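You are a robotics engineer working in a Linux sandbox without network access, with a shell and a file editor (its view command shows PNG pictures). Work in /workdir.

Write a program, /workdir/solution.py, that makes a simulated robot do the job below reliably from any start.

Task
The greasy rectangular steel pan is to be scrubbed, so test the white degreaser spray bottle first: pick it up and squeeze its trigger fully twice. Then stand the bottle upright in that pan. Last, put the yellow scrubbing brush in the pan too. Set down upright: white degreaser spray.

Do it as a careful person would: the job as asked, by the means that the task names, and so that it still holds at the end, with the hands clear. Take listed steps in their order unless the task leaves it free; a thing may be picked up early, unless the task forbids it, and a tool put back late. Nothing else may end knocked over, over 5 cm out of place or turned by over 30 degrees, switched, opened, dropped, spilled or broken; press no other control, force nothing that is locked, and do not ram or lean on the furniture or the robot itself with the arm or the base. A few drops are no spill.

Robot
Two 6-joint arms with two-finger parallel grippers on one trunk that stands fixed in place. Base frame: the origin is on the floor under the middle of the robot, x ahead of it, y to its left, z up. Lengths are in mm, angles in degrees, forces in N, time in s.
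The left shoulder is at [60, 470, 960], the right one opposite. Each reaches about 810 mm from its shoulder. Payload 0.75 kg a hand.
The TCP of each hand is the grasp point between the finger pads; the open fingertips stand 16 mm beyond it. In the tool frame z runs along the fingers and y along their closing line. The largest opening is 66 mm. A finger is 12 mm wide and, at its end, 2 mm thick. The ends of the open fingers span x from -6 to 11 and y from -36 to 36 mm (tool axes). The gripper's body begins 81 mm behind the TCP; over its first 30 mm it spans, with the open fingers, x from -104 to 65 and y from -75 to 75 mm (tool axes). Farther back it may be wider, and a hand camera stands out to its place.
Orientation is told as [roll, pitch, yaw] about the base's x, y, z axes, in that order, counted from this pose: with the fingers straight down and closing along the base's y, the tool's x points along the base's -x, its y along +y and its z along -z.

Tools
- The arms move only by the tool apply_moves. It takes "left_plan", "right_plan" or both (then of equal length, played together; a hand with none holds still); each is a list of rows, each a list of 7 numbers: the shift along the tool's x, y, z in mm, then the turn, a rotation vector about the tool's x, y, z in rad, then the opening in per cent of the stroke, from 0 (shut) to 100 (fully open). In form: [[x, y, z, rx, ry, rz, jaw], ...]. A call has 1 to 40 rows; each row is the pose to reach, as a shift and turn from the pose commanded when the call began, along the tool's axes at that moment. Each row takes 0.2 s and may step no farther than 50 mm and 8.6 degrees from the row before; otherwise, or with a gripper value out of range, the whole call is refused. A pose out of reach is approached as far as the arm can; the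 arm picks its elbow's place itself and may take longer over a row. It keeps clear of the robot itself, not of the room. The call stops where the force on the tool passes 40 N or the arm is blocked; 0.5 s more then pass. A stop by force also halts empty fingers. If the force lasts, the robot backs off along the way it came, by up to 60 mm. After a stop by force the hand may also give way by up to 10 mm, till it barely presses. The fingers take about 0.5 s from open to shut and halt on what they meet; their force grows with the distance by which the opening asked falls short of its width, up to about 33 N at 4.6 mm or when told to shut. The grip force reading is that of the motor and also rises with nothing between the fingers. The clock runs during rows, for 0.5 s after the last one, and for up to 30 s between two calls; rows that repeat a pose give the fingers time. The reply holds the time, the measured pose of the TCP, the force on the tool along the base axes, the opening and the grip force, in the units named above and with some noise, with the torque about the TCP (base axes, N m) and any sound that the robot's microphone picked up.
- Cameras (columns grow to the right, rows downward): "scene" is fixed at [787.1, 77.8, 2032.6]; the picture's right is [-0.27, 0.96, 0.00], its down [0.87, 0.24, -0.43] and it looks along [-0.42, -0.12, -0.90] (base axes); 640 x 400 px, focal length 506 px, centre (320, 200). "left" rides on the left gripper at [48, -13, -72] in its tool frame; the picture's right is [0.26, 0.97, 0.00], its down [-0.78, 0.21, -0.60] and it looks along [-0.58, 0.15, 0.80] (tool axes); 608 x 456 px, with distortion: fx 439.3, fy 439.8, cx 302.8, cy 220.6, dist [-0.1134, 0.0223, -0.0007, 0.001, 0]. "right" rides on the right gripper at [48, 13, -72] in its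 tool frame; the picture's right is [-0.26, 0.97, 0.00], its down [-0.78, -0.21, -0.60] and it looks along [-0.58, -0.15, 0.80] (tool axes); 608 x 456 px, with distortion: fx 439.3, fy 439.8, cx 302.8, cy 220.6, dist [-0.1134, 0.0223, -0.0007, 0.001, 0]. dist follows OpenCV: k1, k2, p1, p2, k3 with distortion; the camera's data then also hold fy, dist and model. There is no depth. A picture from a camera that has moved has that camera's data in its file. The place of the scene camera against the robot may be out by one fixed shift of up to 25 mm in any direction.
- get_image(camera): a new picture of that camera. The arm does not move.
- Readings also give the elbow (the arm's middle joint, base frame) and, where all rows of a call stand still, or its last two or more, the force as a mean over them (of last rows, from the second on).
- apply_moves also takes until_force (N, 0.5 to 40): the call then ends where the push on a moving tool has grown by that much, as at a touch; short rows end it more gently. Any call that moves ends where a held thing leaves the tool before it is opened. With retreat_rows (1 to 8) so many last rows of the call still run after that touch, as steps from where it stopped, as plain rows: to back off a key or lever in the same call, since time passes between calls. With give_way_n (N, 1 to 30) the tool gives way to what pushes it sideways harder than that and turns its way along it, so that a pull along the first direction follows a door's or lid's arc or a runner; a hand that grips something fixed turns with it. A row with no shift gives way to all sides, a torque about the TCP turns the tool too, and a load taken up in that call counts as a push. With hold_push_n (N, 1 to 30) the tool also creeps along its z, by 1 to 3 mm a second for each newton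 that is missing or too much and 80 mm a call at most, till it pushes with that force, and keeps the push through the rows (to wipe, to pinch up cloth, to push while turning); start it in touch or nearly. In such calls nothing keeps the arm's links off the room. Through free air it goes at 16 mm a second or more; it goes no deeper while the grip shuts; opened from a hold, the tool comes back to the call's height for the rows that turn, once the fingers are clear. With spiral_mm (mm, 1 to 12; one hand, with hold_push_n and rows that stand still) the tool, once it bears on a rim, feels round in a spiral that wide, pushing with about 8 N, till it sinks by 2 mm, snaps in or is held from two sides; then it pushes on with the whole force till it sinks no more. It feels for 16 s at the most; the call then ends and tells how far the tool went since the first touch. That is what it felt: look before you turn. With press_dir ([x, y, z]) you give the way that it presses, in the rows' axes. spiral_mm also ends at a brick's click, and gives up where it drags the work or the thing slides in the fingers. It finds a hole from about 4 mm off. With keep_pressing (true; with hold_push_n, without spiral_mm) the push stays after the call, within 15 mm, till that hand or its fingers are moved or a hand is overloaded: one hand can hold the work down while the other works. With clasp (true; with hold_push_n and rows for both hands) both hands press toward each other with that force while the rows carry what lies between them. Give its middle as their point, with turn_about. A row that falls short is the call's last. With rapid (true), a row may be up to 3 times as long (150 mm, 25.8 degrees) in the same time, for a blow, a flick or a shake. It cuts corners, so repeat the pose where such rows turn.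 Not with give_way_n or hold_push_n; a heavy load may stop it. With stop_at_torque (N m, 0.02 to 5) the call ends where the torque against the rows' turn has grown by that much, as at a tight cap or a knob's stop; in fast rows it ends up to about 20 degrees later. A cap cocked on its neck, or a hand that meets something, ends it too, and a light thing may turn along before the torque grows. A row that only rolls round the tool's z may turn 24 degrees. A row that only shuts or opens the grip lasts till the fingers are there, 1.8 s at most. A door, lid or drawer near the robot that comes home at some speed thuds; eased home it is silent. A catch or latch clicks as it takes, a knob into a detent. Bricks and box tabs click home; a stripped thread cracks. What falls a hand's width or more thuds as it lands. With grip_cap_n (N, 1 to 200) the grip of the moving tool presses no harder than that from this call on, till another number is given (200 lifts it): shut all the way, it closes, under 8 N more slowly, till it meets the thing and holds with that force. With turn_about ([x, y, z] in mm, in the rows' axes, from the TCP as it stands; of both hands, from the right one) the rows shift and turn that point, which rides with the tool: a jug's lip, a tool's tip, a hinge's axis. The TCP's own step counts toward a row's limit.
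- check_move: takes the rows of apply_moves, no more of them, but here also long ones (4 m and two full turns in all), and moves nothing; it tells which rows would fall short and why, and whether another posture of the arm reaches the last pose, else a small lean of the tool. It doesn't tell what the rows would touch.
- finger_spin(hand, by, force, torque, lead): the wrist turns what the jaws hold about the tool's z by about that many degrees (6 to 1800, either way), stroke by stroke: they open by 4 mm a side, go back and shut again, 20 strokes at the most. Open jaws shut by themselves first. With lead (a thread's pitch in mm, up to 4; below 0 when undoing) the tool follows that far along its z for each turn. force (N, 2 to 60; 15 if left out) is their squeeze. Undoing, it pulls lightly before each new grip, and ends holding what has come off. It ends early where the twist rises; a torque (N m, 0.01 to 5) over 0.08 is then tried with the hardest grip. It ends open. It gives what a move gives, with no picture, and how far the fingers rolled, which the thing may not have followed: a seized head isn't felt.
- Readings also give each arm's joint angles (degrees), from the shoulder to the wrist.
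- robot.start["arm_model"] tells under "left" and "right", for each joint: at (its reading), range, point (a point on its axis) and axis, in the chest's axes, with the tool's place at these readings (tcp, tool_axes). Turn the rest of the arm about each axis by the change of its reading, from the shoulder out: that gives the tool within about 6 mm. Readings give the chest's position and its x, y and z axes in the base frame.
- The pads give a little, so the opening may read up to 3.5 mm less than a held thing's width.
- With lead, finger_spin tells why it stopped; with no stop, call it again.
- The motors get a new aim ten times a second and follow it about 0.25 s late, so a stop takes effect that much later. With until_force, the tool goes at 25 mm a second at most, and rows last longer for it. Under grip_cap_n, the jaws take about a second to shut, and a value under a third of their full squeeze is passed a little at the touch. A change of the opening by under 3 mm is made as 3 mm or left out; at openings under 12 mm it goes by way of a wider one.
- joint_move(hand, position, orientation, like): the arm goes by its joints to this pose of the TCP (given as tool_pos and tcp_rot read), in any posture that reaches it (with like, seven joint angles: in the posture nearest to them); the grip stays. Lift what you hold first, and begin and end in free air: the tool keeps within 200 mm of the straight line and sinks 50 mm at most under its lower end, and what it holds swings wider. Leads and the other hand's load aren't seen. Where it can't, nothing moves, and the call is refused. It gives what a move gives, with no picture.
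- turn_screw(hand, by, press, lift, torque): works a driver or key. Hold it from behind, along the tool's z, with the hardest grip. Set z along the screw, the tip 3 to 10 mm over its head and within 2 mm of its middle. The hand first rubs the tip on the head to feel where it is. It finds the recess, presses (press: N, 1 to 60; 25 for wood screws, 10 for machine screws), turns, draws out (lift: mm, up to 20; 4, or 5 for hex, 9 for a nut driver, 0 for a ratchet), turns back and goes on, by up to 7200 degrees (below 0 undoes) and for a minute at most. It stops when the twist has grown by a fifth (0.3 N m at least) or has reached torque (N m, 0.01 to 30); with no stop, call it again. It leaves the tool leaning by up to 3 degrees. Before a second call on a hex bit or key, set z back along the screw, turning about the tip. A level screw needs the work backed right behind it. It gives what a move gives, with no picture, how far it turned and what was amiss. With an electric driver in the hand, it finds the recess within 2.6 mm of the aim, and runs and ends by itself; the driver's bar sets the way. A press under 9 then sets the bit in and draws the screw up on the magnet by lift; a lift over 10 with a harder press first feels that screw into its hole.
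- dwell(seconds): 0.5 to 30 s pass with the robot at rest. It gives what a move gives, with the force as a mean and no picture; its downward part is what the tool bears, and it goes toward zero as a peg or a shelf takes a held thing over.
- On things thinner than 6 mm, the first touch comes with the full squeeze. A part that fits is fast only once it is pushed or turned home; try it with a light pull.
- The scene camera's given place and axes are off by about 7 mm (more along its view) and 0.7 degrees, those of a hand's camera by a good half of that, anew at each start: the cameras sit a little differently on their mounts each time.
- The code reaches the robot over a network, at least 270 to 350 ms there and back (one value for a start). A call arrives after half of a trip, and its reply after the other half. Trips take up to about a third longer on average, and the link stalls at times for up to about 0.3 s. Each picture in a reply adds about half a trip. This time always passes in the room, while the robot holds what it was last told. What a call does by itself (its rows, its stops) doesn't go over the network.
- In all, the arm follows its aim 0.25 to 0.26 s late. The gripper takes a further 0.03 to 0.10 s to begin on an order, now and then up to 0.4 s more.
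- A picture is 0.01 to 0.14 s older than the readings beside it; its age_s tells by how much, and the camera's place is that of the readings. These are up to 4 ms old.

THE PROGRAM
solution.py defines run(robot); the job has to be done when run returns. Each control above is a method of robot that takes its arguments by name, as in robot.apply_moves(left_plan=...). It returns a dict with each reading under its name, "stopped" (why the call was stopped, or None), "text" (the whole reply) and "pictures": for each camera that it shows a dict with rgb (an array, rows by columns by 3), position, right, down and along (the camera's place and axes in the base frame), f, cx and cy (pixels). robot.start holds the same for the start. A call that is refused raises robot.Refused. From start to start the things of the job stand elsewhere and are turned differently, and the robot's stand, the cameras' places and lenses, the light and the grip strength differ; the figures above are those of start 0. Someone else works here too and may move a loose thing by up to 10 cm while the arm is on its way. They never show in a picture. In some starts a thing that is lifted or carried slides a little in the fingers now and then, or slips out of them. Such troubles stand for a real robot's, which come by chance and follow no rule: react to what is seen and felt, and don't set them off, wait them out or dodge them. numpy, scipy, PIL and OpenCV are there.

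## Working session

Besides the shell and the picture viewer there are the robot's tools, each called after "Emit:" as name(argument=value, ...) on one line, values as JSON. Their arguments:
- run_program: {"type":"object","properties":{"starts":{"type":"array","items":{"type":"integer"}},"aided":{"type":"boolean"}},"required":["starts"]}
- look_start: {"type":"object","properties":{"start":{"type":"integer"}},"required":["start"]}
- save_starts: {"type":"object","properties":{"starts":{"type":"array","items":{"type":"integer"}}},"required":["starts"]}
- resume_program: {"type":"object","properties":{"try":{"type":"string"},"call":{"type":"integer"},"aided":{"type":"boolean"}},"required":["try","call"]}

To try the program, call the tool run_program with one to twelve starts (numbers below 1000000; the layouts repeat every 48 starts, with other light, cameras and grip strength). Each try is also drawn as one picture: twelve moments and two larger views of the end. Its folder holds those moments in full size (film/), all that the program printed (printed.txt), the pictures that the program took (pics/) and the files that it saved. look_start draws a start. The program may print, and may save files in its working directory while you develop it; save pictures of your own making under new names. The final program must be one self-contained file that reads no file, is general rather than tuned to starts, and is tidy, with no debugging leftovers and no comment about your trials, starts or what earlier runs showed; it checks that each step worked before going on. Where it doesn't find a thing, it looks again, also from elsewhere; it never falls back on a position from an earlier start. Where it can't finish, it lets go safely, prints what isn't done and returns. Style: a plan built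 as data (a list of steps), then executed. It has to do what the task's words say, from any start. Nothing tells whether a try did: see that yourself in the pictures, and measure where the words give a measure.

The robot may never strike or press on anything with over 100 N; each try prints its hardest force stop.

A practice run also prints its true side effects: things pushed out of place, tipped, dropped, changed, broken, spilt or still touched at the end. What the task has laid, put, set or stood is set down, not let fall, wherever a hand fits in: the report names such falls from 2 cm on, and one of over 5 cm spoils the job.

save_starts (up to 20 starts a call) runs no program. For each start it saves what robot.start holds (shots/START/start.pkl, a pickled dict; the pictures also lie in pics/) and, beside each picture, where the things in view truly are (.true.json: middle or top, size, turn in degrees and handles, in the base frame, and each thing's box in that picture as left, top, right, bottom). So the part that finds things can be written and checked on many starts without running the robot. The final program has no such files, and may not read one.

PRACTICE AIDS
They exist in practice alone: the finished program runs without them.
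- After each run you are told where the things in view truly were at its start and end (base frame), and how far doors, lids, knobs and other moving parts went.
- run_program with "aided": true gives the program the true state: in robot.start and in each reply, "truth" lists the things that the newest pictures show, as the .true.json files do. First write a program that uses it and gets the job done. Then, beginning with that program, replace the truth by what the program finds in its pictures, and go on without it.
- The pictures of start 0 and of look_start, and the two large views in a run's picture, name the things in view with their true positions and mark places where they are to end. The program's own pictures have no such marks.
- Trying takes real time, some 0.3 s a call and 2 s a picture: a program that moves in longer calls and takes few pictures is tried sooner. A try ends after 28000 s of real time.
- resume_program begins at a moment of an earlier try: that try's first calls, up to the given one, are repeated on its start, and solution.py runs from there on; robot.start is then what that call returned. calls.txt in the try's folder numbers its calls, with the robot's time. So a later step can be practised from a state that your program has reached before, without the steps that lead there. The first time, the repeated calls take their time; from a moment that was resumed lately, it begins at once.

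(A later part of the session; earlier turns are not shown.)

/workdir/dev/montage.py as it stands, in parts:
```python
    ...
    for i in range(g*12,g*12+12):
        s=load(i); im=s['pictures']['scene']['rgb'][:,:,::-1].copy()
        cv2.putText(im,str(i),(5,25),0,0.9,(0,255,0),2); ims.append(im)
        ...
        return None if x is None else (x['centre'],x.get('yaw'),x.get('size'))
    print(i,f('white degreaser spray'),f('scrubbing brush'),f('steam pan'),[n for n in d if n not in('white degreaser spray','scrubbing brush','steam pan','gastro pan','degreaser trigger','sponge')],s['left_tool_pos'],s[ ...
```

View /workdir/dev/m0.png

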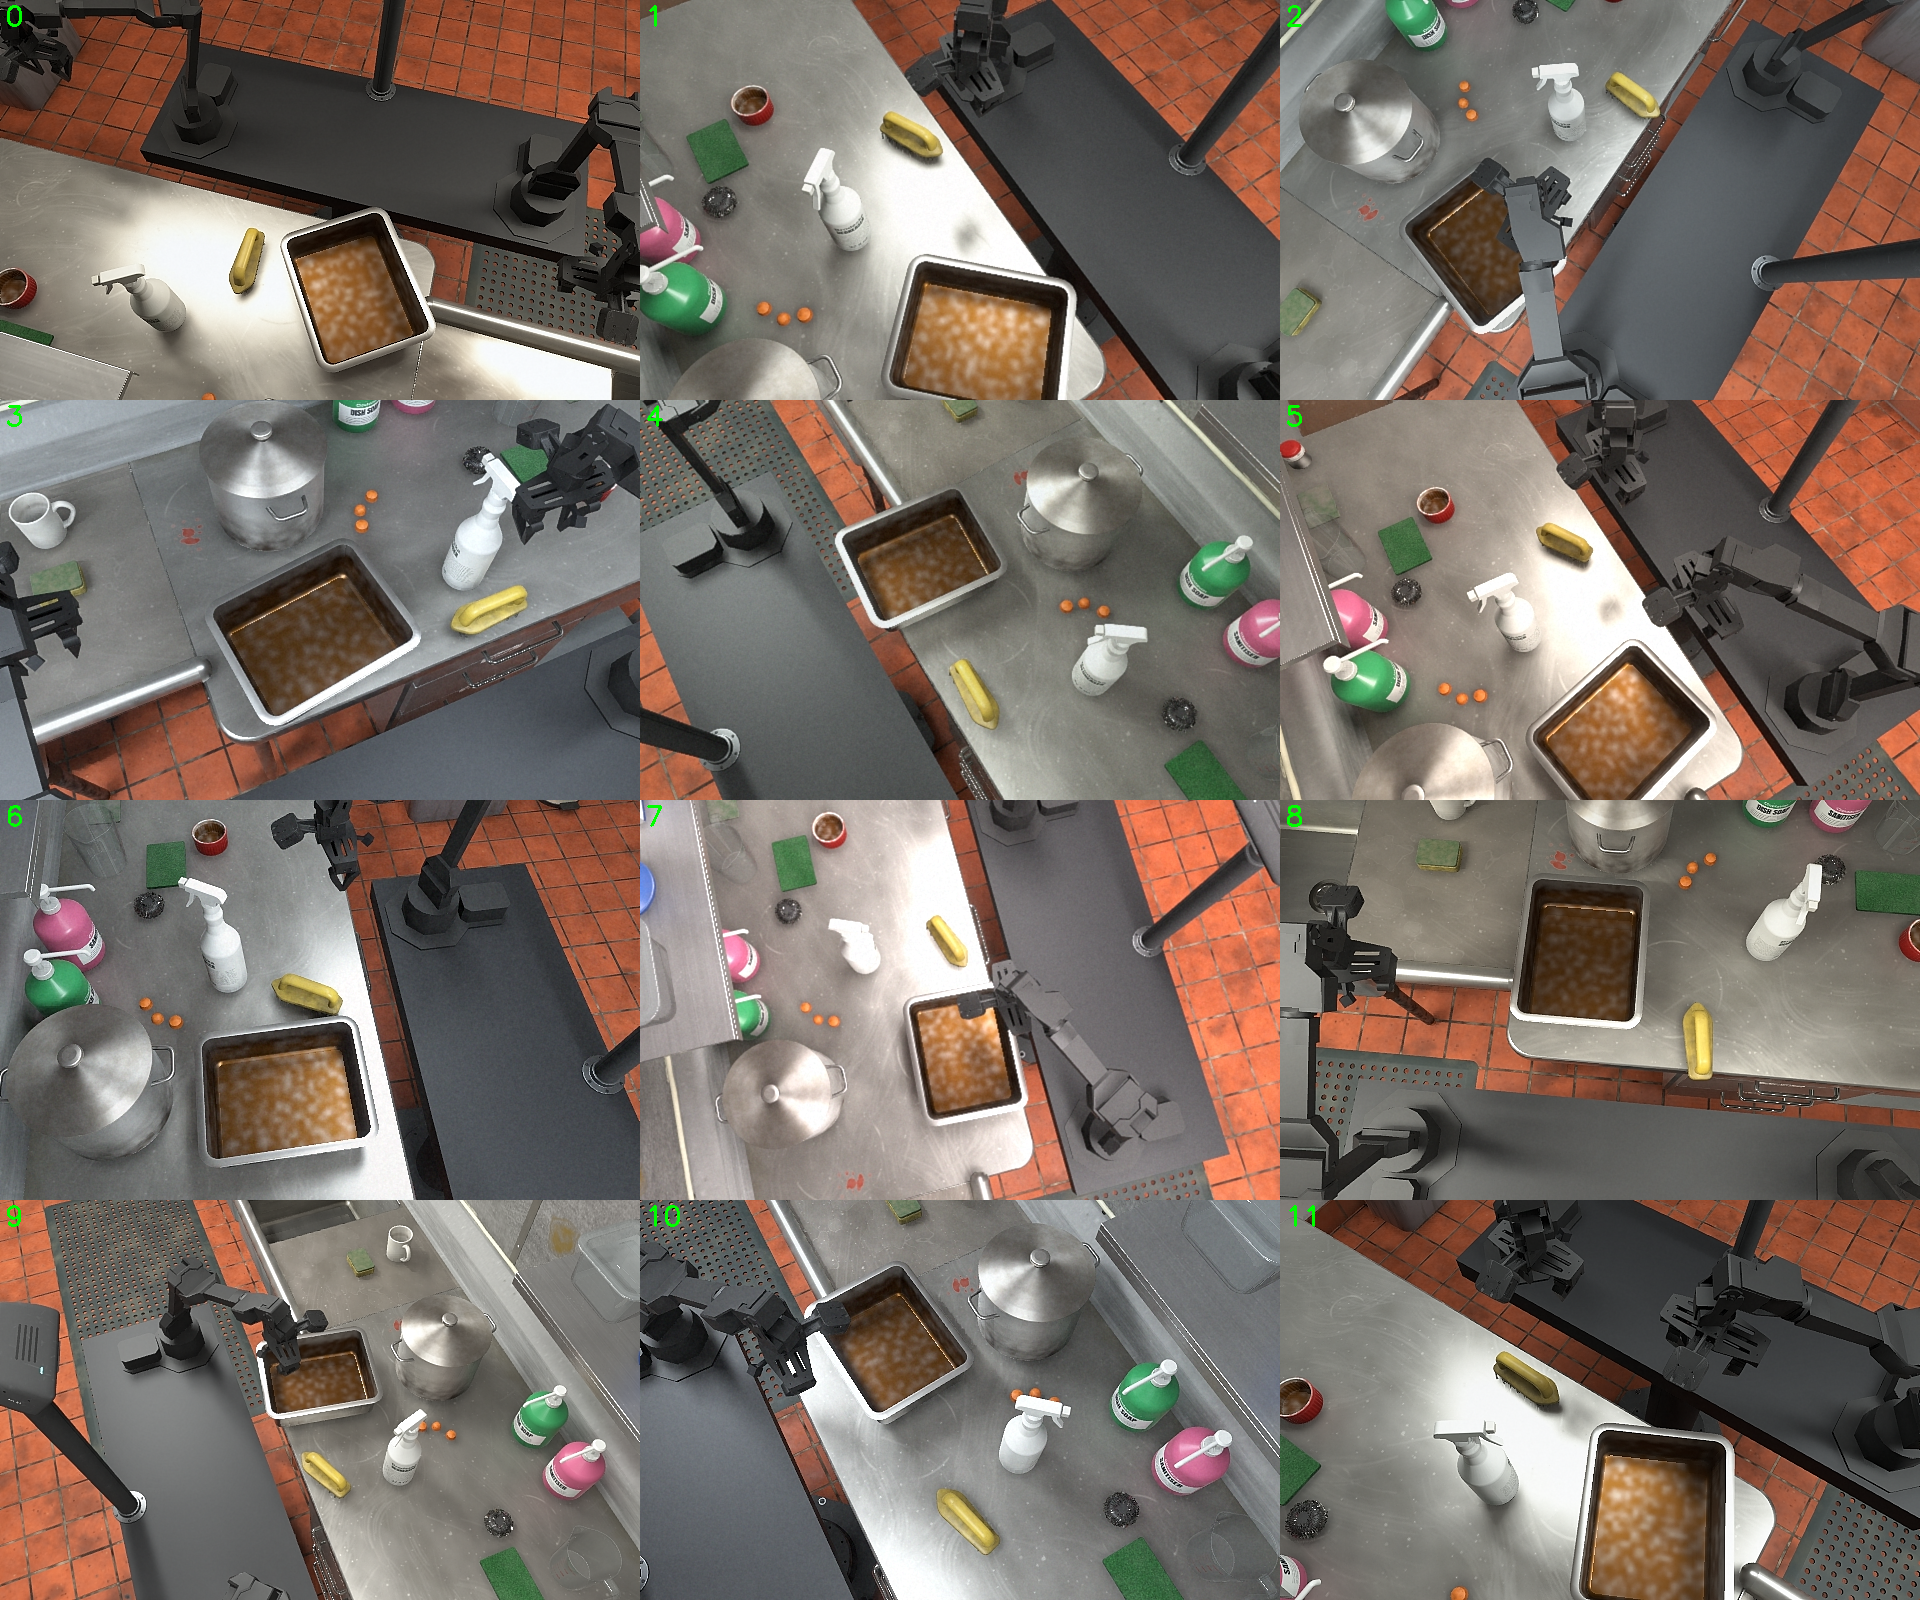

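View /workdir/dev/m1.png

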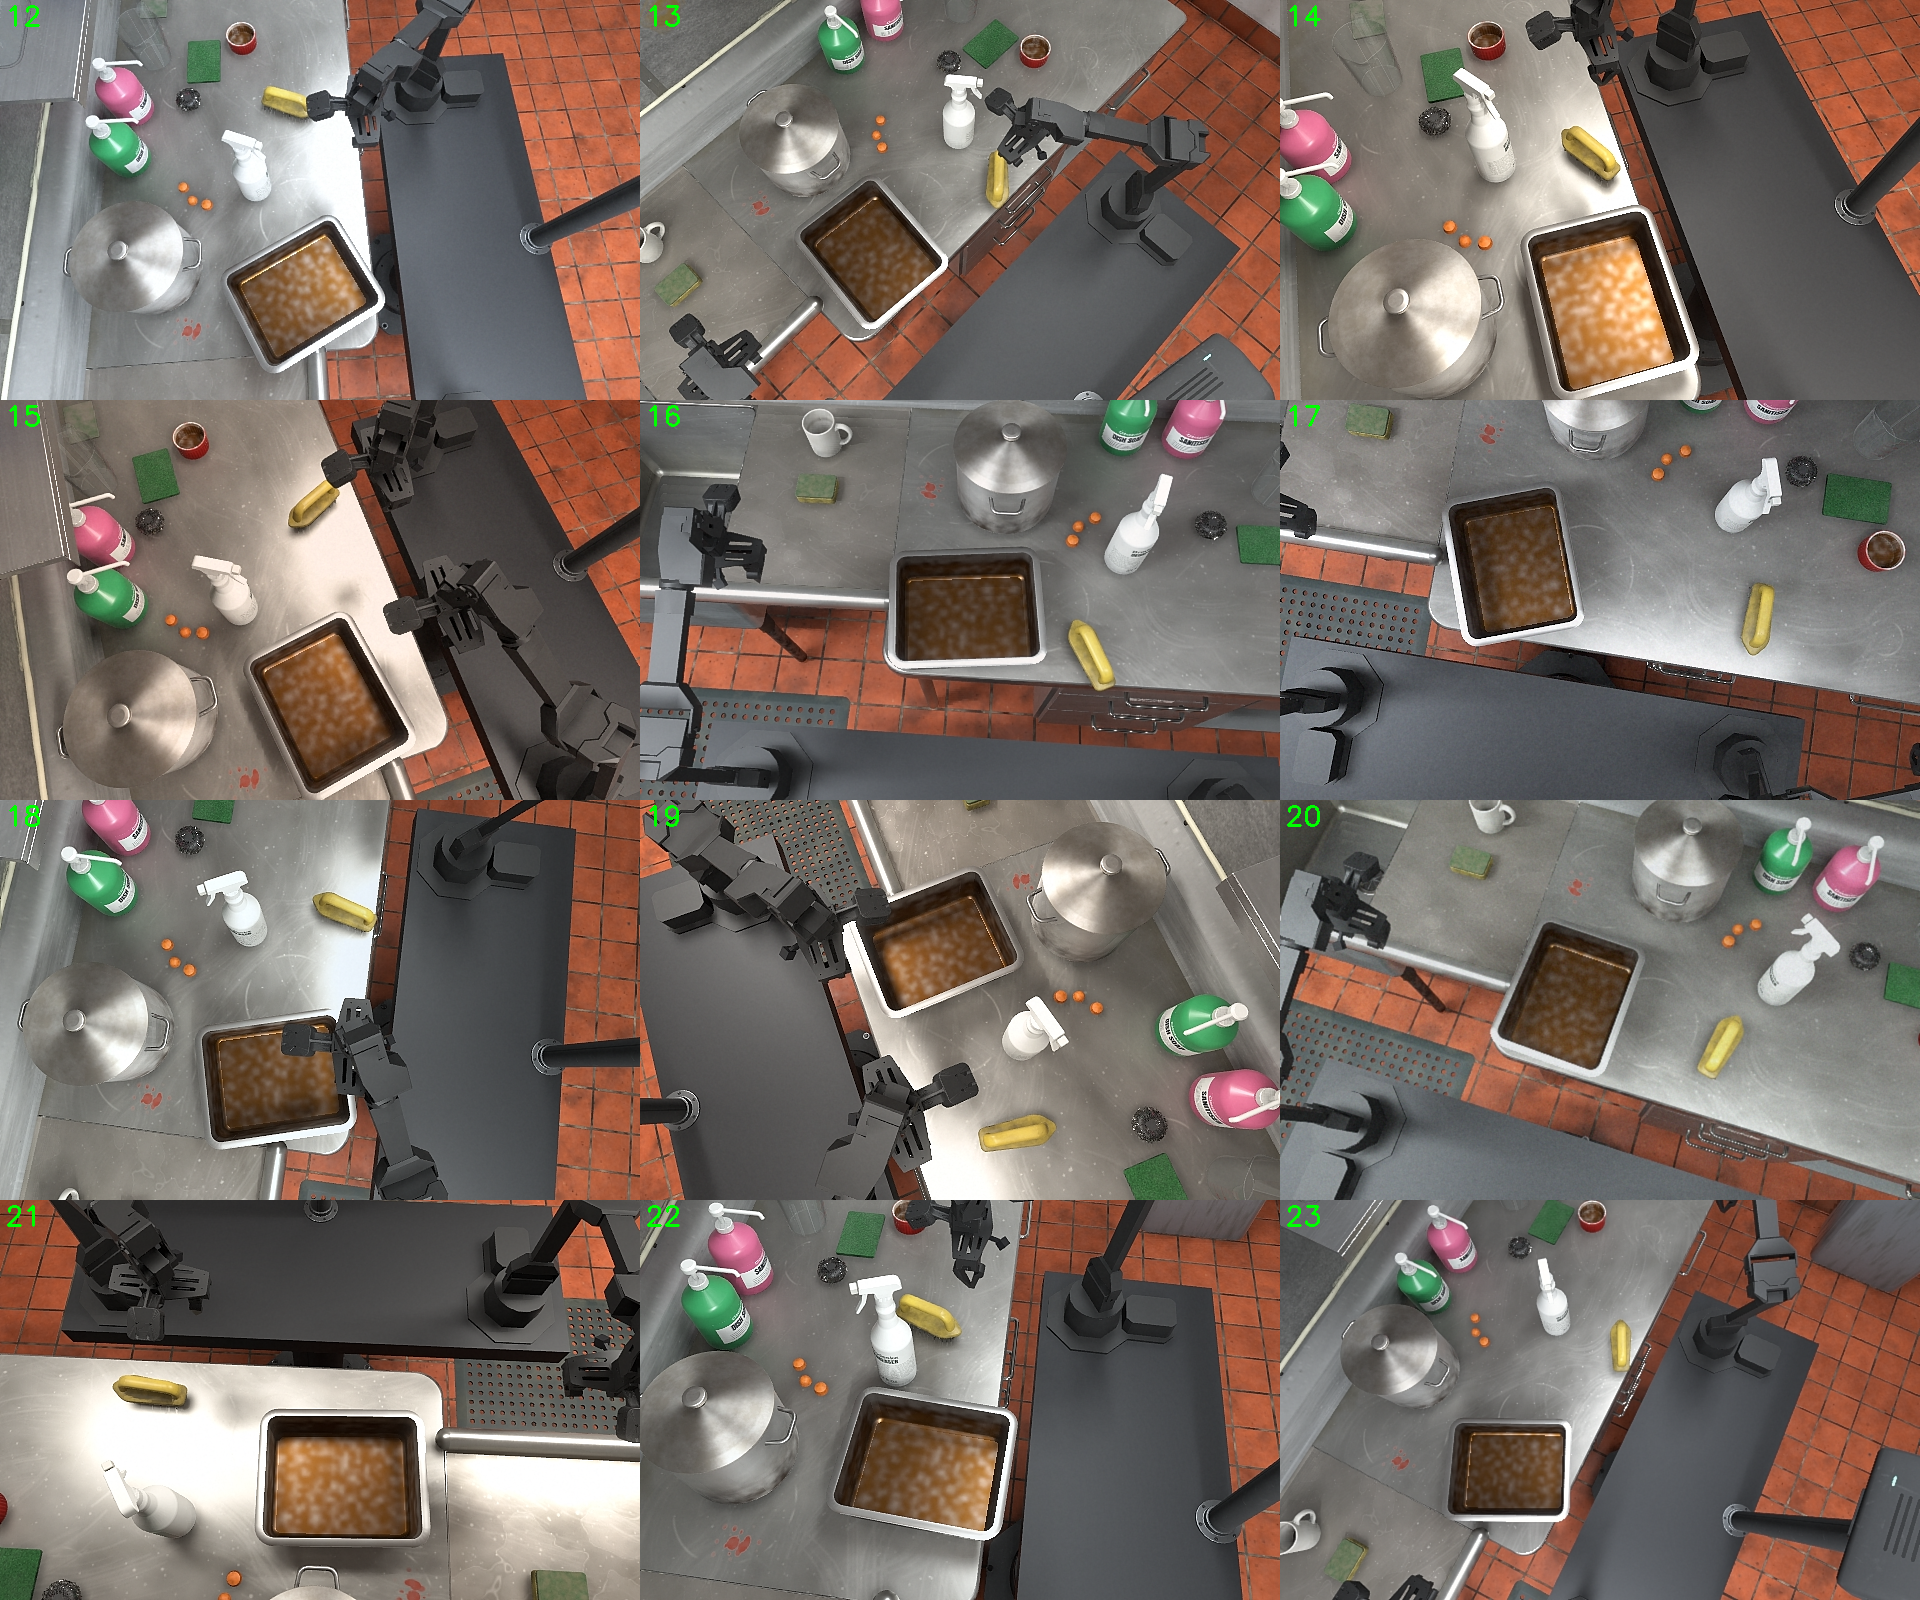

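View /workdir/dev/m3.png

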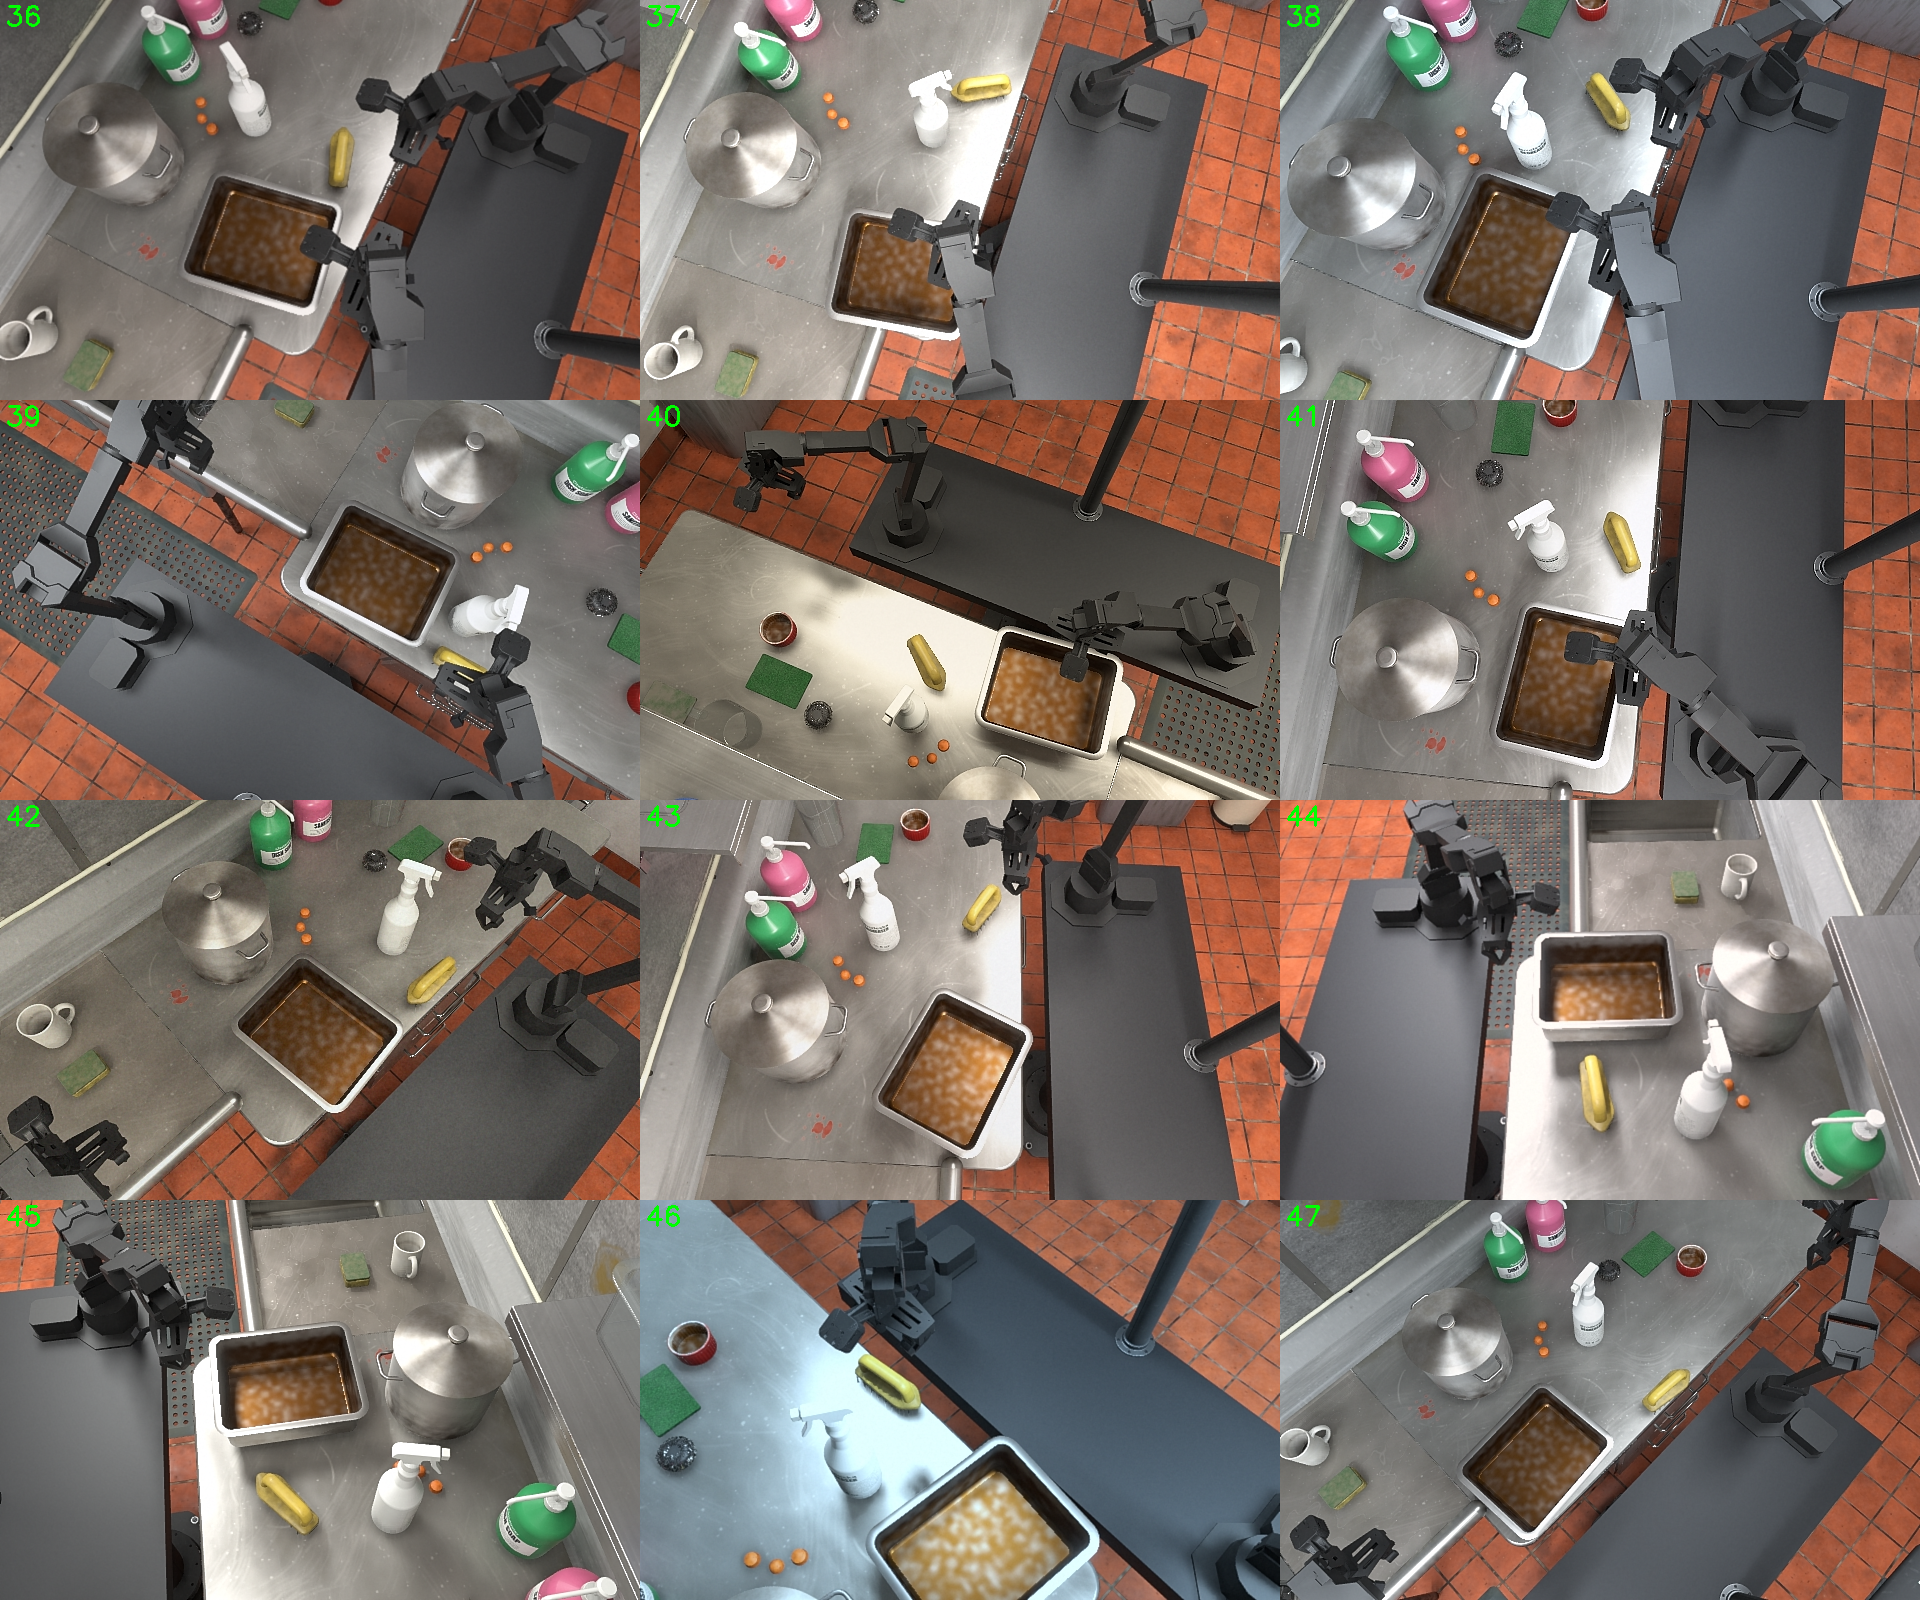

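```bash
cd /workdir; cat > dev/common.py <<'E'
import pickle,numpy as np,cv2,sys,json
def load(i): return pickle.load(open(f'/workdir/shots/{i}/start.pkl','rb'))
def truth(i,cam='scene'):
    return {x['name']:x for x in json.load(open(f'/workdir/shots/{i}/pics/000_{cam}.true.json'))['things']}
E
cd dev; python3 - <<'E'
from common import *
ims=[]
for i in range(48):
    s=load(i)
    for c in ['left','right']:
        t=truth(i,c).get('white degreaser spray')
        if t and 'box' in t:
            print(i,c,t['box'],t['yaw'])
            b=t['box']
            if (b[2]-b[0])*(b[3]-b[1])>8000:
                im=s['pictures'][c]['rgb'][:,:,::-1].copy(); cv2.putText(im,f'{i}{c}',(5,25),0,0.9,(0,255,0),2); ims.append(im)
print(len(ims))
ims=(ims+[ims[0]*0]*9)[:9]
cv2.imwrite('h.png',np.vstack([np.hstack(ims[r*3:r*3+3]) for r in range(3)]))
E
```

```text
1 right [341, 244, 450, 472] -138.0
2 left [-23, 63, 30, 147] -140.0
3 right [296, 79, 464, 472] -175.0
5 right [403, 225, 551, 471] 178.0
6 right [321, 208, 450, 472] 150.0
11 right [377, 241, 508, 472] -55.0
12 right [327, 200, 435, 472] -24.0
13 right [315, 177, 426, 472] 37.0
14 right [304, 190, 413, 472] -54.0
15 right [373, 276, 488, 472] -31.0
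19 right [365, 230, 503, 472] 101.0
21 right [330, 274, 426, 472] 33.0
22 right [363, 102, 582, 472] -159.0
25 right [319, 120, 531, 472] 164.0
26 right [372, 152, 539, 472] 31.0
28 right [353, 297, 443, 472] -98.0
29 right [309, 221, 407, 472] 168.0
30 right [358, 241, 476, 472] -33.0
32 right [418, 307, 543, 471] -9.0
34 left [-11, 141, 39, 157] -123.0
35 right [353, 287, 466, 472] 36.0
36 right [340, 292, 432, 472] -32.0
38 right [372, 238, 495, 472] -96.0
39 right [298, 150, 415, 472] 11.0
41 left [-24, 152, -11, 156] -143.0
42 right [358, 135, 521, 472] 22.0
43 right [368, 265, 487, 472] -141.0
46 right [323, 129, 482, 472] 150.0
25
```

View /workdir/dev/h.png

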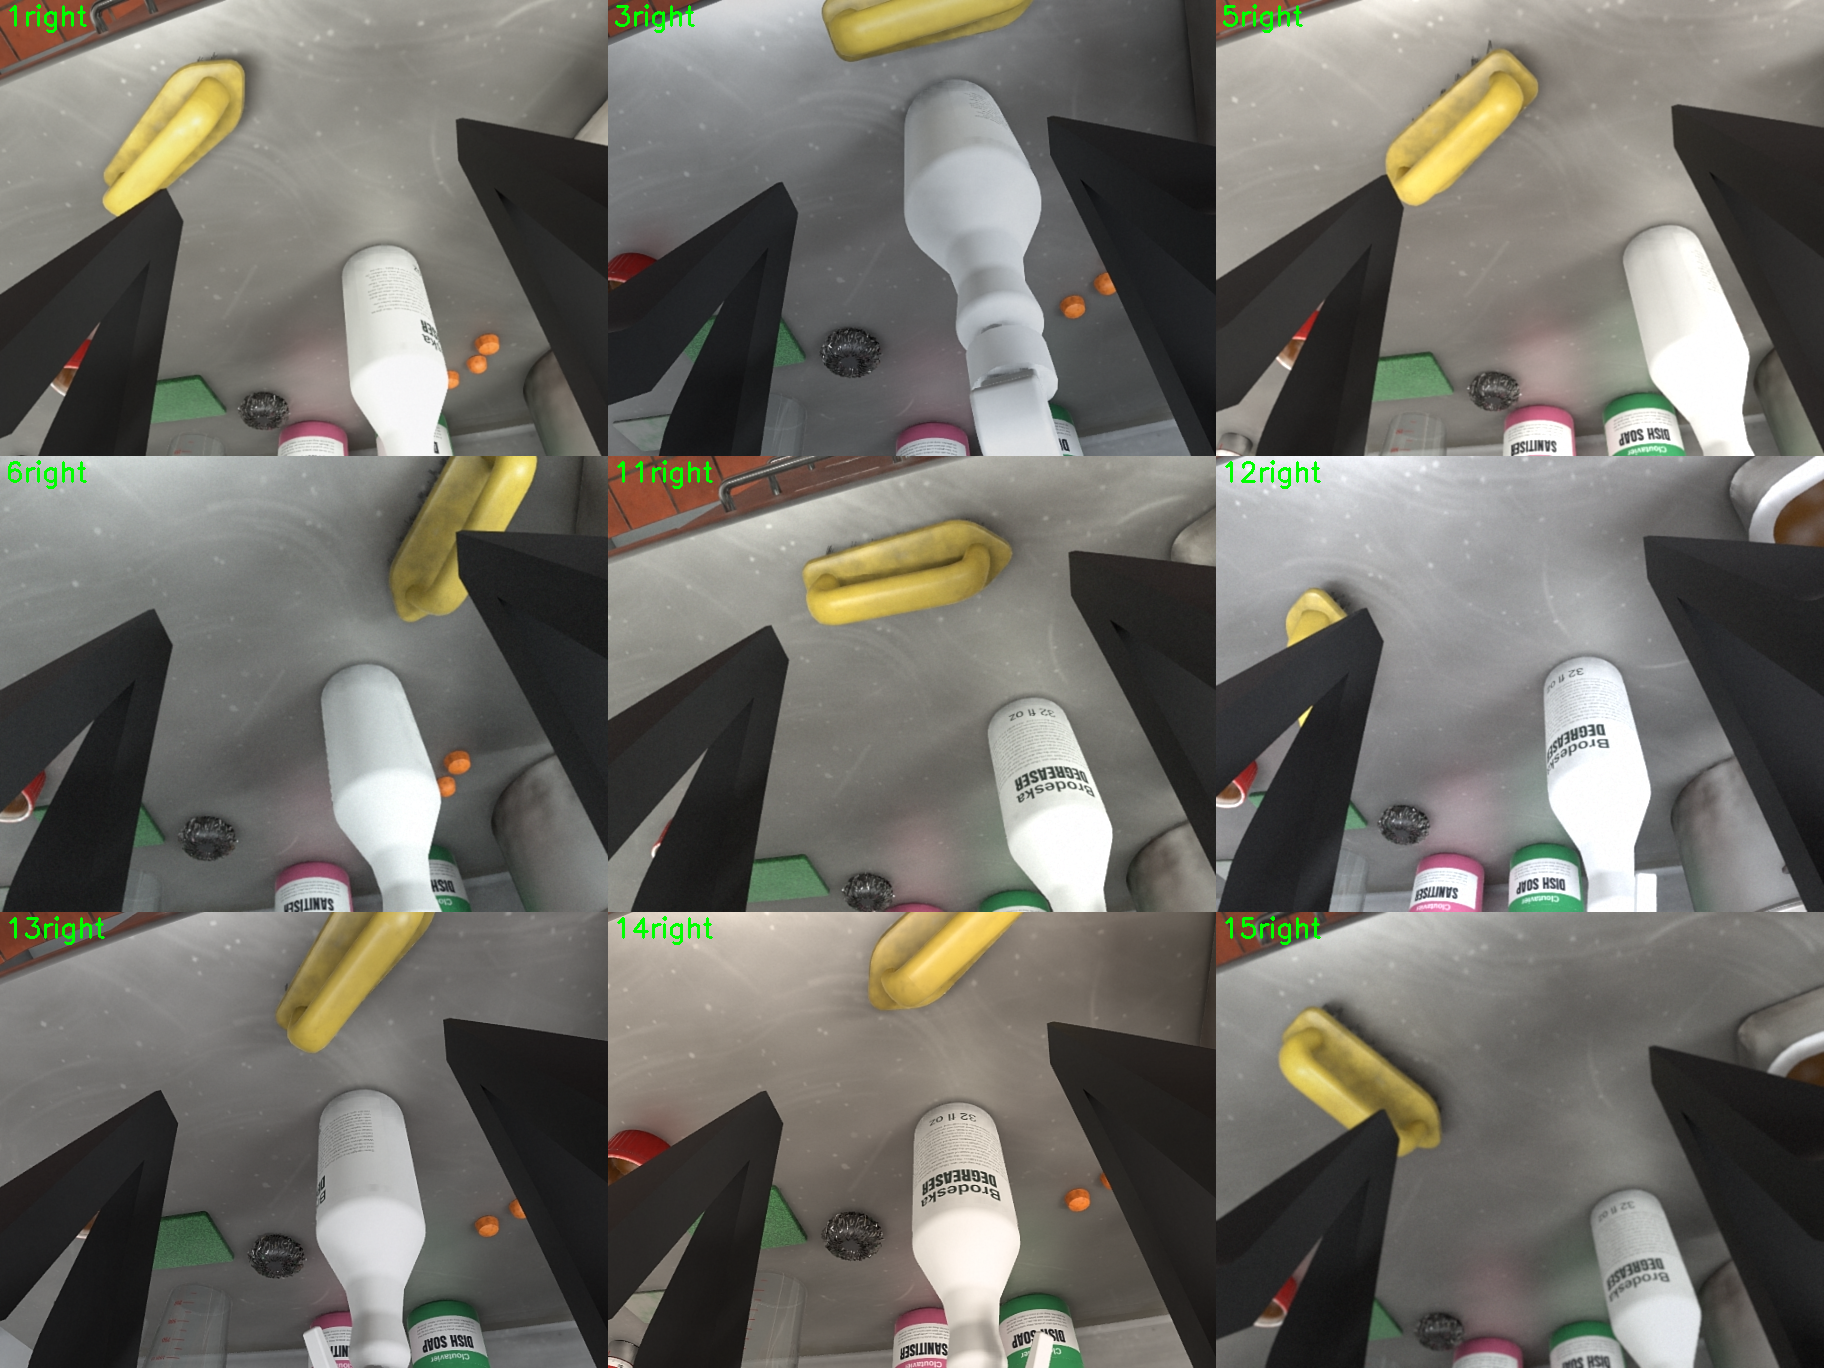

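```bash
cd /workdir/dev; python3 - <<'E'
from common import *
for i in range(48):
    d=truth(i); s=load(i)
    c=s['pictures']['scene']
    print(i,d.get('sponge',{}).get('centre'),d.get('stock pot lid',{}).get('centre'),d.get('baked-on ramekin',{}).get('centre'),d.get('carrot end',{}).get('centre'),c['position'].round(),c['f'],s['chest position'],s['pictures']['right']['f'])
print(truth(40)['stock pot lid'])
import numpy as np
r=[]
for i in range(48):
    d=truth(i); b=d['white degreaser spray']; t=d.get('degreaser trigger')
    if not t: continue
    a=np.radians(b['yaw']); n=-np.array([np.cos(a),np.sin(a)])
    r.append([(np.array(t[k] if k!='handles' else t[k][0])[:2]-b['centre'][:2])@n for k in('centre','handles','pivot')])
print(np.mean(r,0),np.std(r,0))
E
```

```text
0 [700.0, 455.0, 871.0] None None None [ 787.   78. 2033.] 505.8 [-0.1, -0.2, 960.0] 439.3
1 [700.0, 505.0, 871.0] None None None [ 592.  264. 1907.] 518.6 [-0.1, 0.2, 960.0] 439.3
2 None None [549.0, -450.0, 878.0] None [ 138.  276. 1946.] 435.0 [0.1, 0.2, 960.1] 439.3
3 [700.0, 505.0, 871.0] None None [596.0, -125.0, 863.0] [  12.  237. 1847.] 547.5 [0.1, 0.0, 959.9] 439.3
4 [700.0, 505.0, 871.0] None [501.0, -650.0, 878.0] None [ 179. -392. 2038.] 549.5 [-0.1, -0.0, 959.8] 439.3
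5 None None None None [ 553.  357. 1859.] 432.3 [0.0, 0.1, 959.9] 439.3
6 [700.0, 455.0, 871.0] None None None [ 481.  340. 1939.] 549.5 [-0.1, 0.0, 960.1] 439.3
7 None None [580.0, -515.0, 878.0] None [ 423.  281. 2296.] 549.5 [0.1, -0.0, 959.9] 439.3
8 None None None None [  58.   57. 2023.] 549.5 [0.0, -0.1, 959.8] 439.3
9 None None [512.0, -600.0, 878.0] None [ 113. -629. 2256.] 549.5 [-0.1, 0.0, 959.9] 439.3
10 None None [580.0, -572.0, 878.0] None [ 324. -385. 2011.] 549.5 [0.1, -0.1, 960.2] 439.3
11 None None None None [ 664.  164. 1799.] 490.3 [-0.1, 0.2, 960.0] 439.3
12 [700.0, 455.0, 871.0] None None None [ 391.  215. 1973.] 424.5 [0.2, 0.1, 960.0] 439.3
13 [750.0, 505.0, 871.0] None None None [  77.  182. 2283.] 549.5 [0.0, 0.1, 960.0] 439.3
14 [700.0, 505.0, 871.0] None None [592.0, -125.0, 863.0] [ 466.  363. 1921.] 549.5 [0.1, -0.0, 960.0] 439.3
15 None None None None [ 512.  163. 1847.] 413.9 [0.1, 0.1, 960.1] 439.3
16 [750.0, 455.0, 871.0] None [541.0, -700.0, 878.0] None [  17.   46. 2022.] 549.5 [0.2, -0.0, 960.0] 439.3
17 [700.0, 505.0, 871.0] None None None [ 248. -130. 2123.] 549.5 [-0.2, 0.0, 959.9] 439.3
18 None None None None [ 363.  122. 1958.] 459.6 [0.2, -0.0, 960.0] 439.3
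19 None None None None [ 401. -243. 1833.] 435.7 [0.1, 0.1, 960.0] 439.3
20 [750.0, 455.0, 871.0] None None None [ 108.  -93. 2071.] 536.1 [0.1, 0.1, 960.1] 439.3
21 [700.0, 505.0, 871.0] None None None [ 693.   58. 1901.] 502.9 [0.1, -0.0, 959.9] 439.3
22 [700.0, 455.0, 871.0] None None [646.0, -175.0, 863.0] [ 258.  357. 1920.] 549.5 [0.2, -0.2, 960.1] 439.3
23 [700.0, 555.0, 871.0] None None None [ 178.  149. 2046.] 410.5 [-0.1, -0.1, 959.9] 439.3
24 [700.0, 505.0, 871.0] None [526.0, -650.0, 878.0] None [ 130.  -71. 2057.] 502.1 [-0.0, -0.0, 960.1] 439.3
25 None None None None [ 745.  614. 1610.] 549.5 [-0.0, -0.0, 960.0] 439.3
26 [700.0, 505.0, 871.0] None None None [ 329.  354. 1912.] 483.5 [0.1, -0.2, 959.9] 439.3
27 [700.0, 505.0, 871.0] None None None [ 104.  140. 2028.] 549.5 [0.1, 0.0, 960.1] 439.3
28 [700.0, 555.0, 871.0] None None None [ 303.  129. 1941.] 346.8 [0.0, -0.1, 960.0] 439.3
29 None None None None [ 262.  373. 1903.] 474.6 [-0.0, -0.2, 960.0] 439.3
30 None None None None [ 142. -351. 2208.] 549.5 [0.0, -0.1, 960.0] 439.3
31 [700.0, 505.0, 871.0] None None None [ 203.   86. 2054.] 532.3 [-0.1, 0.2, 960.0] 439.3
32 None None None None [ 261.  139. 1829.] 396.7 [-0.2, -0.0, 960.0] 439.3
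33 None None [592.0, -600.0, 878.0] None [ 236.  553. 1837.] 390.0 [0.1, 0.1, 960.2] 439.3
34 None None [580.0, -501.0, 878.0] None [ 237.  194. 1974.] 435.0 [0.0, 0.1, 960.0] 439.3
35 [700.0, 455.0, 871.0] None None None [ 491.  273. 1896.] 549.5 [-0.0, 0.1, 960.0] 439.3
36 None None None None [ 322.  124. 1839.] 394.9 [-0.1, 0.0, 960.0] 439.3
37 None None None None [ 238.  106. 1964.] 425.6 [0.2, -0.1, 960.1] 439.3
38 None None None None [ 276.  225. 1822.] 420.9 [0.0, 0.1, 959.8] 439.3
39 [750.0, 455.0, 871.0] None None None [ 204.   23. 1913.] 410.4 [0.2, 0.1, 959.9] 439.3
40 None [713.0, 40.0, 1069.0] [483.0, -650.0, 878.0] None [ 674.  -43. 2296.] 549.5 [-0.1, -0.3, 960.0] 439.3
41 None None [528.0, -350.0, 878.0] None [ 351.  361. 1946.] 446.3 [-0.1, -0.1, 960.0] 439.3
42 [700.0, 455.0, 871.0] None None None [ 128.  271. 1918.] 448.0 [0.0, -0.0, 960.0] 439.3
43 [700.0, 505.0, 871.0] None None None [ 376.  322. 1918.] 431.6 [-0.2, 0.1, 960.0] 439.3
44 None None [580.0, -590.0, 878.0] None [ 439. -556. 1932.] 549.5 [0.1, -0.0, 959.9] 439.3
45 None None [580.0, -597.0, 878.0] None [ 397. -514. 1951.] 549.5 [0.0, -0.0, 960.0] 439.3
46 [700.0, 505.0, 871.0] None None [627.0, -125.0, 863.0] [ 574.  220. 1863.] 549.5 [0.1, -0.1, 960.0] 439.3
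47 [700.0, 505.0, 871.0] None [512.0, -650.0, 878.0] None [ 107.  172. 2021.] 444.0 [-0.0, -0.0, 959.9] 439.3
{'name': 'stock pot lid', 'centre': [713.0, 40.0, 1069.0], 'size': [245.0, 245.0, 60.0], 'yaw': 0.0, 'tilt': 0, 'foot_top_z': [1039.0, 1099.0], 'handles': [[713.0, 40.0, 1093.0]], 'box': [297, 366, 400, 400]}
[33.7312974  40.59144409 24.64349285] [0.35164868 0.34101346 0.38134282]
```

```bash
cd /workdir/dev; cat > kin.py <<'E'
import numpy as np
from scipy.spatial.transform import Rotation as Rot
DOWN = np.diag([-1.0, 1.0, -1.0])
SIDE = {"left": 1.0, "right": -1.0}
UPPER, UPPER_BEND, FORE, HAND = 305.9, np.radians(11.3), 300.0, 200.0
LOW = np.radians([-175, -104, 2, -175, -105, -175]); HIGH = np.radians([175, 70, 178, 175, 126, 175])
def rot(axis, deg): return Rot.from_euler(axis, deg, degrees=True).as_matrix()
def shoulder(h): return np.array([60.0, 470.0 * SIDE[h], 960.0])
def tool_axes(az, dip, roll=0.0):
    return rot('z', az) @ rot('y', dip - 90) @ DOWN @ rot('z', roll)
def rpy_to_R(rpy): return Rot.from_euler('xyz', rpy, degrees=True).as_matrix() @ DOWN
def R_to_rpy(R): return Rot.from_matrix(R @ DOWN).as_euler('xyz', degrees=True)
LEVEL = tool_axes(0, 0)
def fk(h, q):
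    m = -SIDE[h]
    q = np.array(q, float)
    Rb = rot('z', m * q[0])
    e = shoulder(h) + Rb @ rot('y', q[1] + 11.3) @ [0, 0, UPPER]
    Rf = Rb @ rot('y', q[1] + q[2] - 90)
    w = e + Rf @ [FORE, 0, 0]
    R = Rf @ rot('x', m * q[3]) @ rot('y', q[4]) @ rot('x', m * q[5]) @ LEVEL
    return w + HAND * R[:, 2], R, e, w
def ik(h, p, R):
    m = -SIDE[h]
    w = p - HAND * R[:, 2] - shoulder(h)
    d = np.linalg.norm(w)
    if d > UPPER + FORE - 1 or d < 60: return []
    az = np.degrees(np.arctan2(w[1], w[0]))
    el = np.degrees(np.arctan2(w[2], np.hypot(w[0], w[1])))
    a = np.degrees(np.arccos((UPPER**2 + d*d - FORE**2) / (2*UPPER*d)))
    b = np.degrees(np.arccos((FORE**2 + d*d - UPPER**2) / (2*FORE*d)))
    q2 = 90 - el - a - 11.3
    dip = b - el
    q3 = dip + 90 - q2
    W = (rot('z', az) @ rot('y', dip)).T @ R @ LEVEL.T
    out = []
    for s in (1, -1):
        q5 = s * np.degrees(np.arccos(np.clip(W[0, 0], -1, 1)))
        q4 = np.degrees(np.arctan2(s * W[1, 0], -s * W[2, 0]))
        q6 = np.degrees(np.arctan2(s * W[0, 1], s * W[0, 2]))
        q = np.array([m*az, q2, q3, m*q4, q5, m*q6])
        if np.all(np.radians(q) >= LOW) and np.all(np.radians(q) <= HIGH): out.append(q)
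    return out
E
python3 - <<'E'
from common import *
from kin import *
for i in [0,1,5]:
    s=load(i)
    for h in SIDE:
        q=np.delete(s[h+'_joint angles'],2)
        p,R,e,w=fk(h,q)
        print(p.round(1),s[h+'_tool_pos'],R_to_rpy(R).round(1),s[h+'_tcp_rot'],e.round(1),s[h+'_elbow'],[x.round(1) for x in ik(h,p,R)])
E
```

```text
[ 397.7  470.6 1137.5] [397.5, 470.8, 1138.0] [-0.   0.6 -0.1] [0.0, 0.5, 0.0] [ 109.4  470.1 1261.9] [109.0, 470.2, 1262.2] [array([-1.000e-01, -2.000e+00,  7.740e+01,  0.000e+00,  1.052e+02,
       -2.000e-01])]
[ 197.6 -700.6 1135.5] [197.6, -700.3, 1135.7] [1.3 0.9 0.1] [1.3, 0.8, 0.1] [  51.  -454.9 1265.4] [50.9, -455.0, 1265.1] [array([-5.910e+01, -1.460e+01,  9.110e+01, -1.000e-01,  1.051e+02,
       -5.920e+01])]
[ 397.6  470.3 1136.5] [397.5, 470.4, 1137.2] [ 0.1  0.7 -0.2] [0.1, 0.5, -0.1] [ 109.4  470.  1261.9] [109.1, 470.1, 1261.9] [array([-0.000e+00, -2.000e+00,  7.760e+01, -1.000e-01,  1.051e+02,
       -2.000e-01])]
[ 270.  -229.7 1141.9] [269.9, -229.8, 1142.4] [-0.4  0.5  0. ] [-0.4, 0.4, 0.0] [  80.7 -446.3 1264.3] [81.1, -447.0, 1263.9] [array([ 4.880e+01, -5.400e+00,  8.040e+01,  1.000e-01,  1.056e+02,
        4.880e+01])]
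[ 280.6  217.2 1141.7] [280.4, 217.3, 1142.0] [ 0.5  0.4 -0.1] [0.5, 0.4, 0.0] [  91.8  433.5 1262. ] [91.9, 433.8, 1261.9] [array([ 48.9,  -2.2,  76.8,  -0. , 106. ,  48.8])]
[ 275.7  -91.2 1141. ] [275.5, -91.4, 1141.1] [-0.5  0.4  0.1] [-0.6, 0.3, 0.1] [ 141.4 -327.2 1218. ] [140.9, -327.0, 1218.2] [array([6.030e+01, 2.120e+01, 4.460e+01, 1.000e-01, 1.148e+02, 6.020e+01])]
```

```bash
cd /workdir/dev; cat > lib0.py <<'E'
import pickle, cv2
class Bot:
    def __init__(s, robot):
        s.r = robot; s.last = dict(robot.start); s.jaw = {"left":100,"right":100}; s.n=0
        s.truth = robot.start.get("truth")
    def upd(s, rep):
        s.last.update({k:v for k,v in rep.items()})
        if rep.get("truth"): s.truth = rep["truth"]
        if rep.get("stopped"): print("STOPPED", rep["stopped"])
        return rep
    def pose(s,h): return np.array(s.last[h+"_tool_pos"]), rpy_to_R(s.last[h+"_tcp_rot"])
    def T(s,name):
        t=s.truth
        if isinstance(t,dict): t=t["things"]
        return next((x for x in t if x["name"]==name),None)
    def go(s,h,p,R=None,step=25,turn=6,jaw=None,hold=1,**kw):
        p0,R0=s.pose(h)
        if R is None: R=R0
        if jaw is not None: s.jaw[h]=jaw
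        d=R0.T@(np.array(p,float)-p0); rv=Rot.from_matrix(R0.T@R).as_rotvec()
        n=int(min(38,max(1,np.ceil(np.linalg.norm(d)/step),np.ceil(np.degrees(np.linalg.norm(rv))/turn))))
        rows=[[*map(float,d*k/n),*map(float,rv*k/n),s.jaw[h]] for k in range(1,n+1)]
        rows+= [rows[-1]]*hold
        rep=s.upd(s.r.apply_moves(**{h+"_plan":rows},**kw))
        p1,R1=s.pose(h)
        print(f"go {h} t={rep['time_s']} err",(p1-p).round(1),np.degrees(Rot.from_matrix(R1@R.T).as_rotvec()).round(1),"F",rep[h+"_wrist_force"],"open",rep[h+"_opening"],rep[h+"_grasp_force"],"q",rep[h+"_joint angles"])
        return rep
    def jm(s,h,p,R,like=None):
        kw={} if like is None else {"like":[float(x) for x in np.insert(like,2,0)]}
        rep=s.upd(s.r.joint_move(hand=h,position=[float(x) for x in p],orientation=[float(x) for x in R_to_rpy(R)],**kw))
        p1,R1=s.pose(h)
        print(f"jm {h} t={rep['time_s']} err",(p1-p).round(1),np.degrees(Rot.from_matrix(R1@R.T).as_rotvec()).round(1),"F",rep[h+"_wrist_force"],"q",rep[h+"_joint angles"])
        return rep
    def pic(s,cam,tag=""):
        rep=s.upd(s.r.get_image(camera=cam)); s.n+=1
        pickle.dump({"pic":rep["pictures"][cam],"cam":cam,"read":{k:v for k,v in s.last.items() if k not in("pictures","arm_model")},"truth":s.truth},open(f"rec{s.n:02d}_{cam}_{tag}.pkl","wb"))
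        return rep["pictures"][cam]
    def bottle(s):
        b=s.T("white degreaser spray"); a=np.radians(b["yaw"]+180); n=np.array([np.cos(a),np.sin(a),0])
        c=np.array(b["centre"])-6.5*n; c[2]-=155
        return c,b["yaw"]+180
E
cat > ex1.py <<'E'
def run(robot):
    B=Bot(robot); print(B.truth)
    c,yaw=B.bottle()
    h="right"
    B.go(h,[260,-470,1200],tool_axes(0,60))
    def look(az,dip,dist,z,roll=0,tag=""):
        R=tool_axes(az,dip,roll); u=rot('z',az)@[1,0,0]
        p=c+[0,0,z]-dist*u
        print(ik(h,p,R))
        rep=B.go(h,p,R); B.pic(h,tag); return rep
    rep=look(15,37,130,250,tag="a"); print(rep["text"]); print(rep["pictures"].keys())
    look(-10,37,130,270,tag="b")
    look(-10,37,70,290,tag="c")
    look(-10,37,200,200,tag="d")
    look(40,37,200,200,tag="e")
    look(40,37,90,280,tag="f")
    look(70,37,90,280,tag="g")
    look(70,20,150,230,tag="h")
    look(30,0,130,220,tag="i")
    look(30,0,60,220,tag="j")
    B.pic("scene")
E
cat kin.py lib0.py ex1.py > ../solution.py
```

```text
(no output)
```

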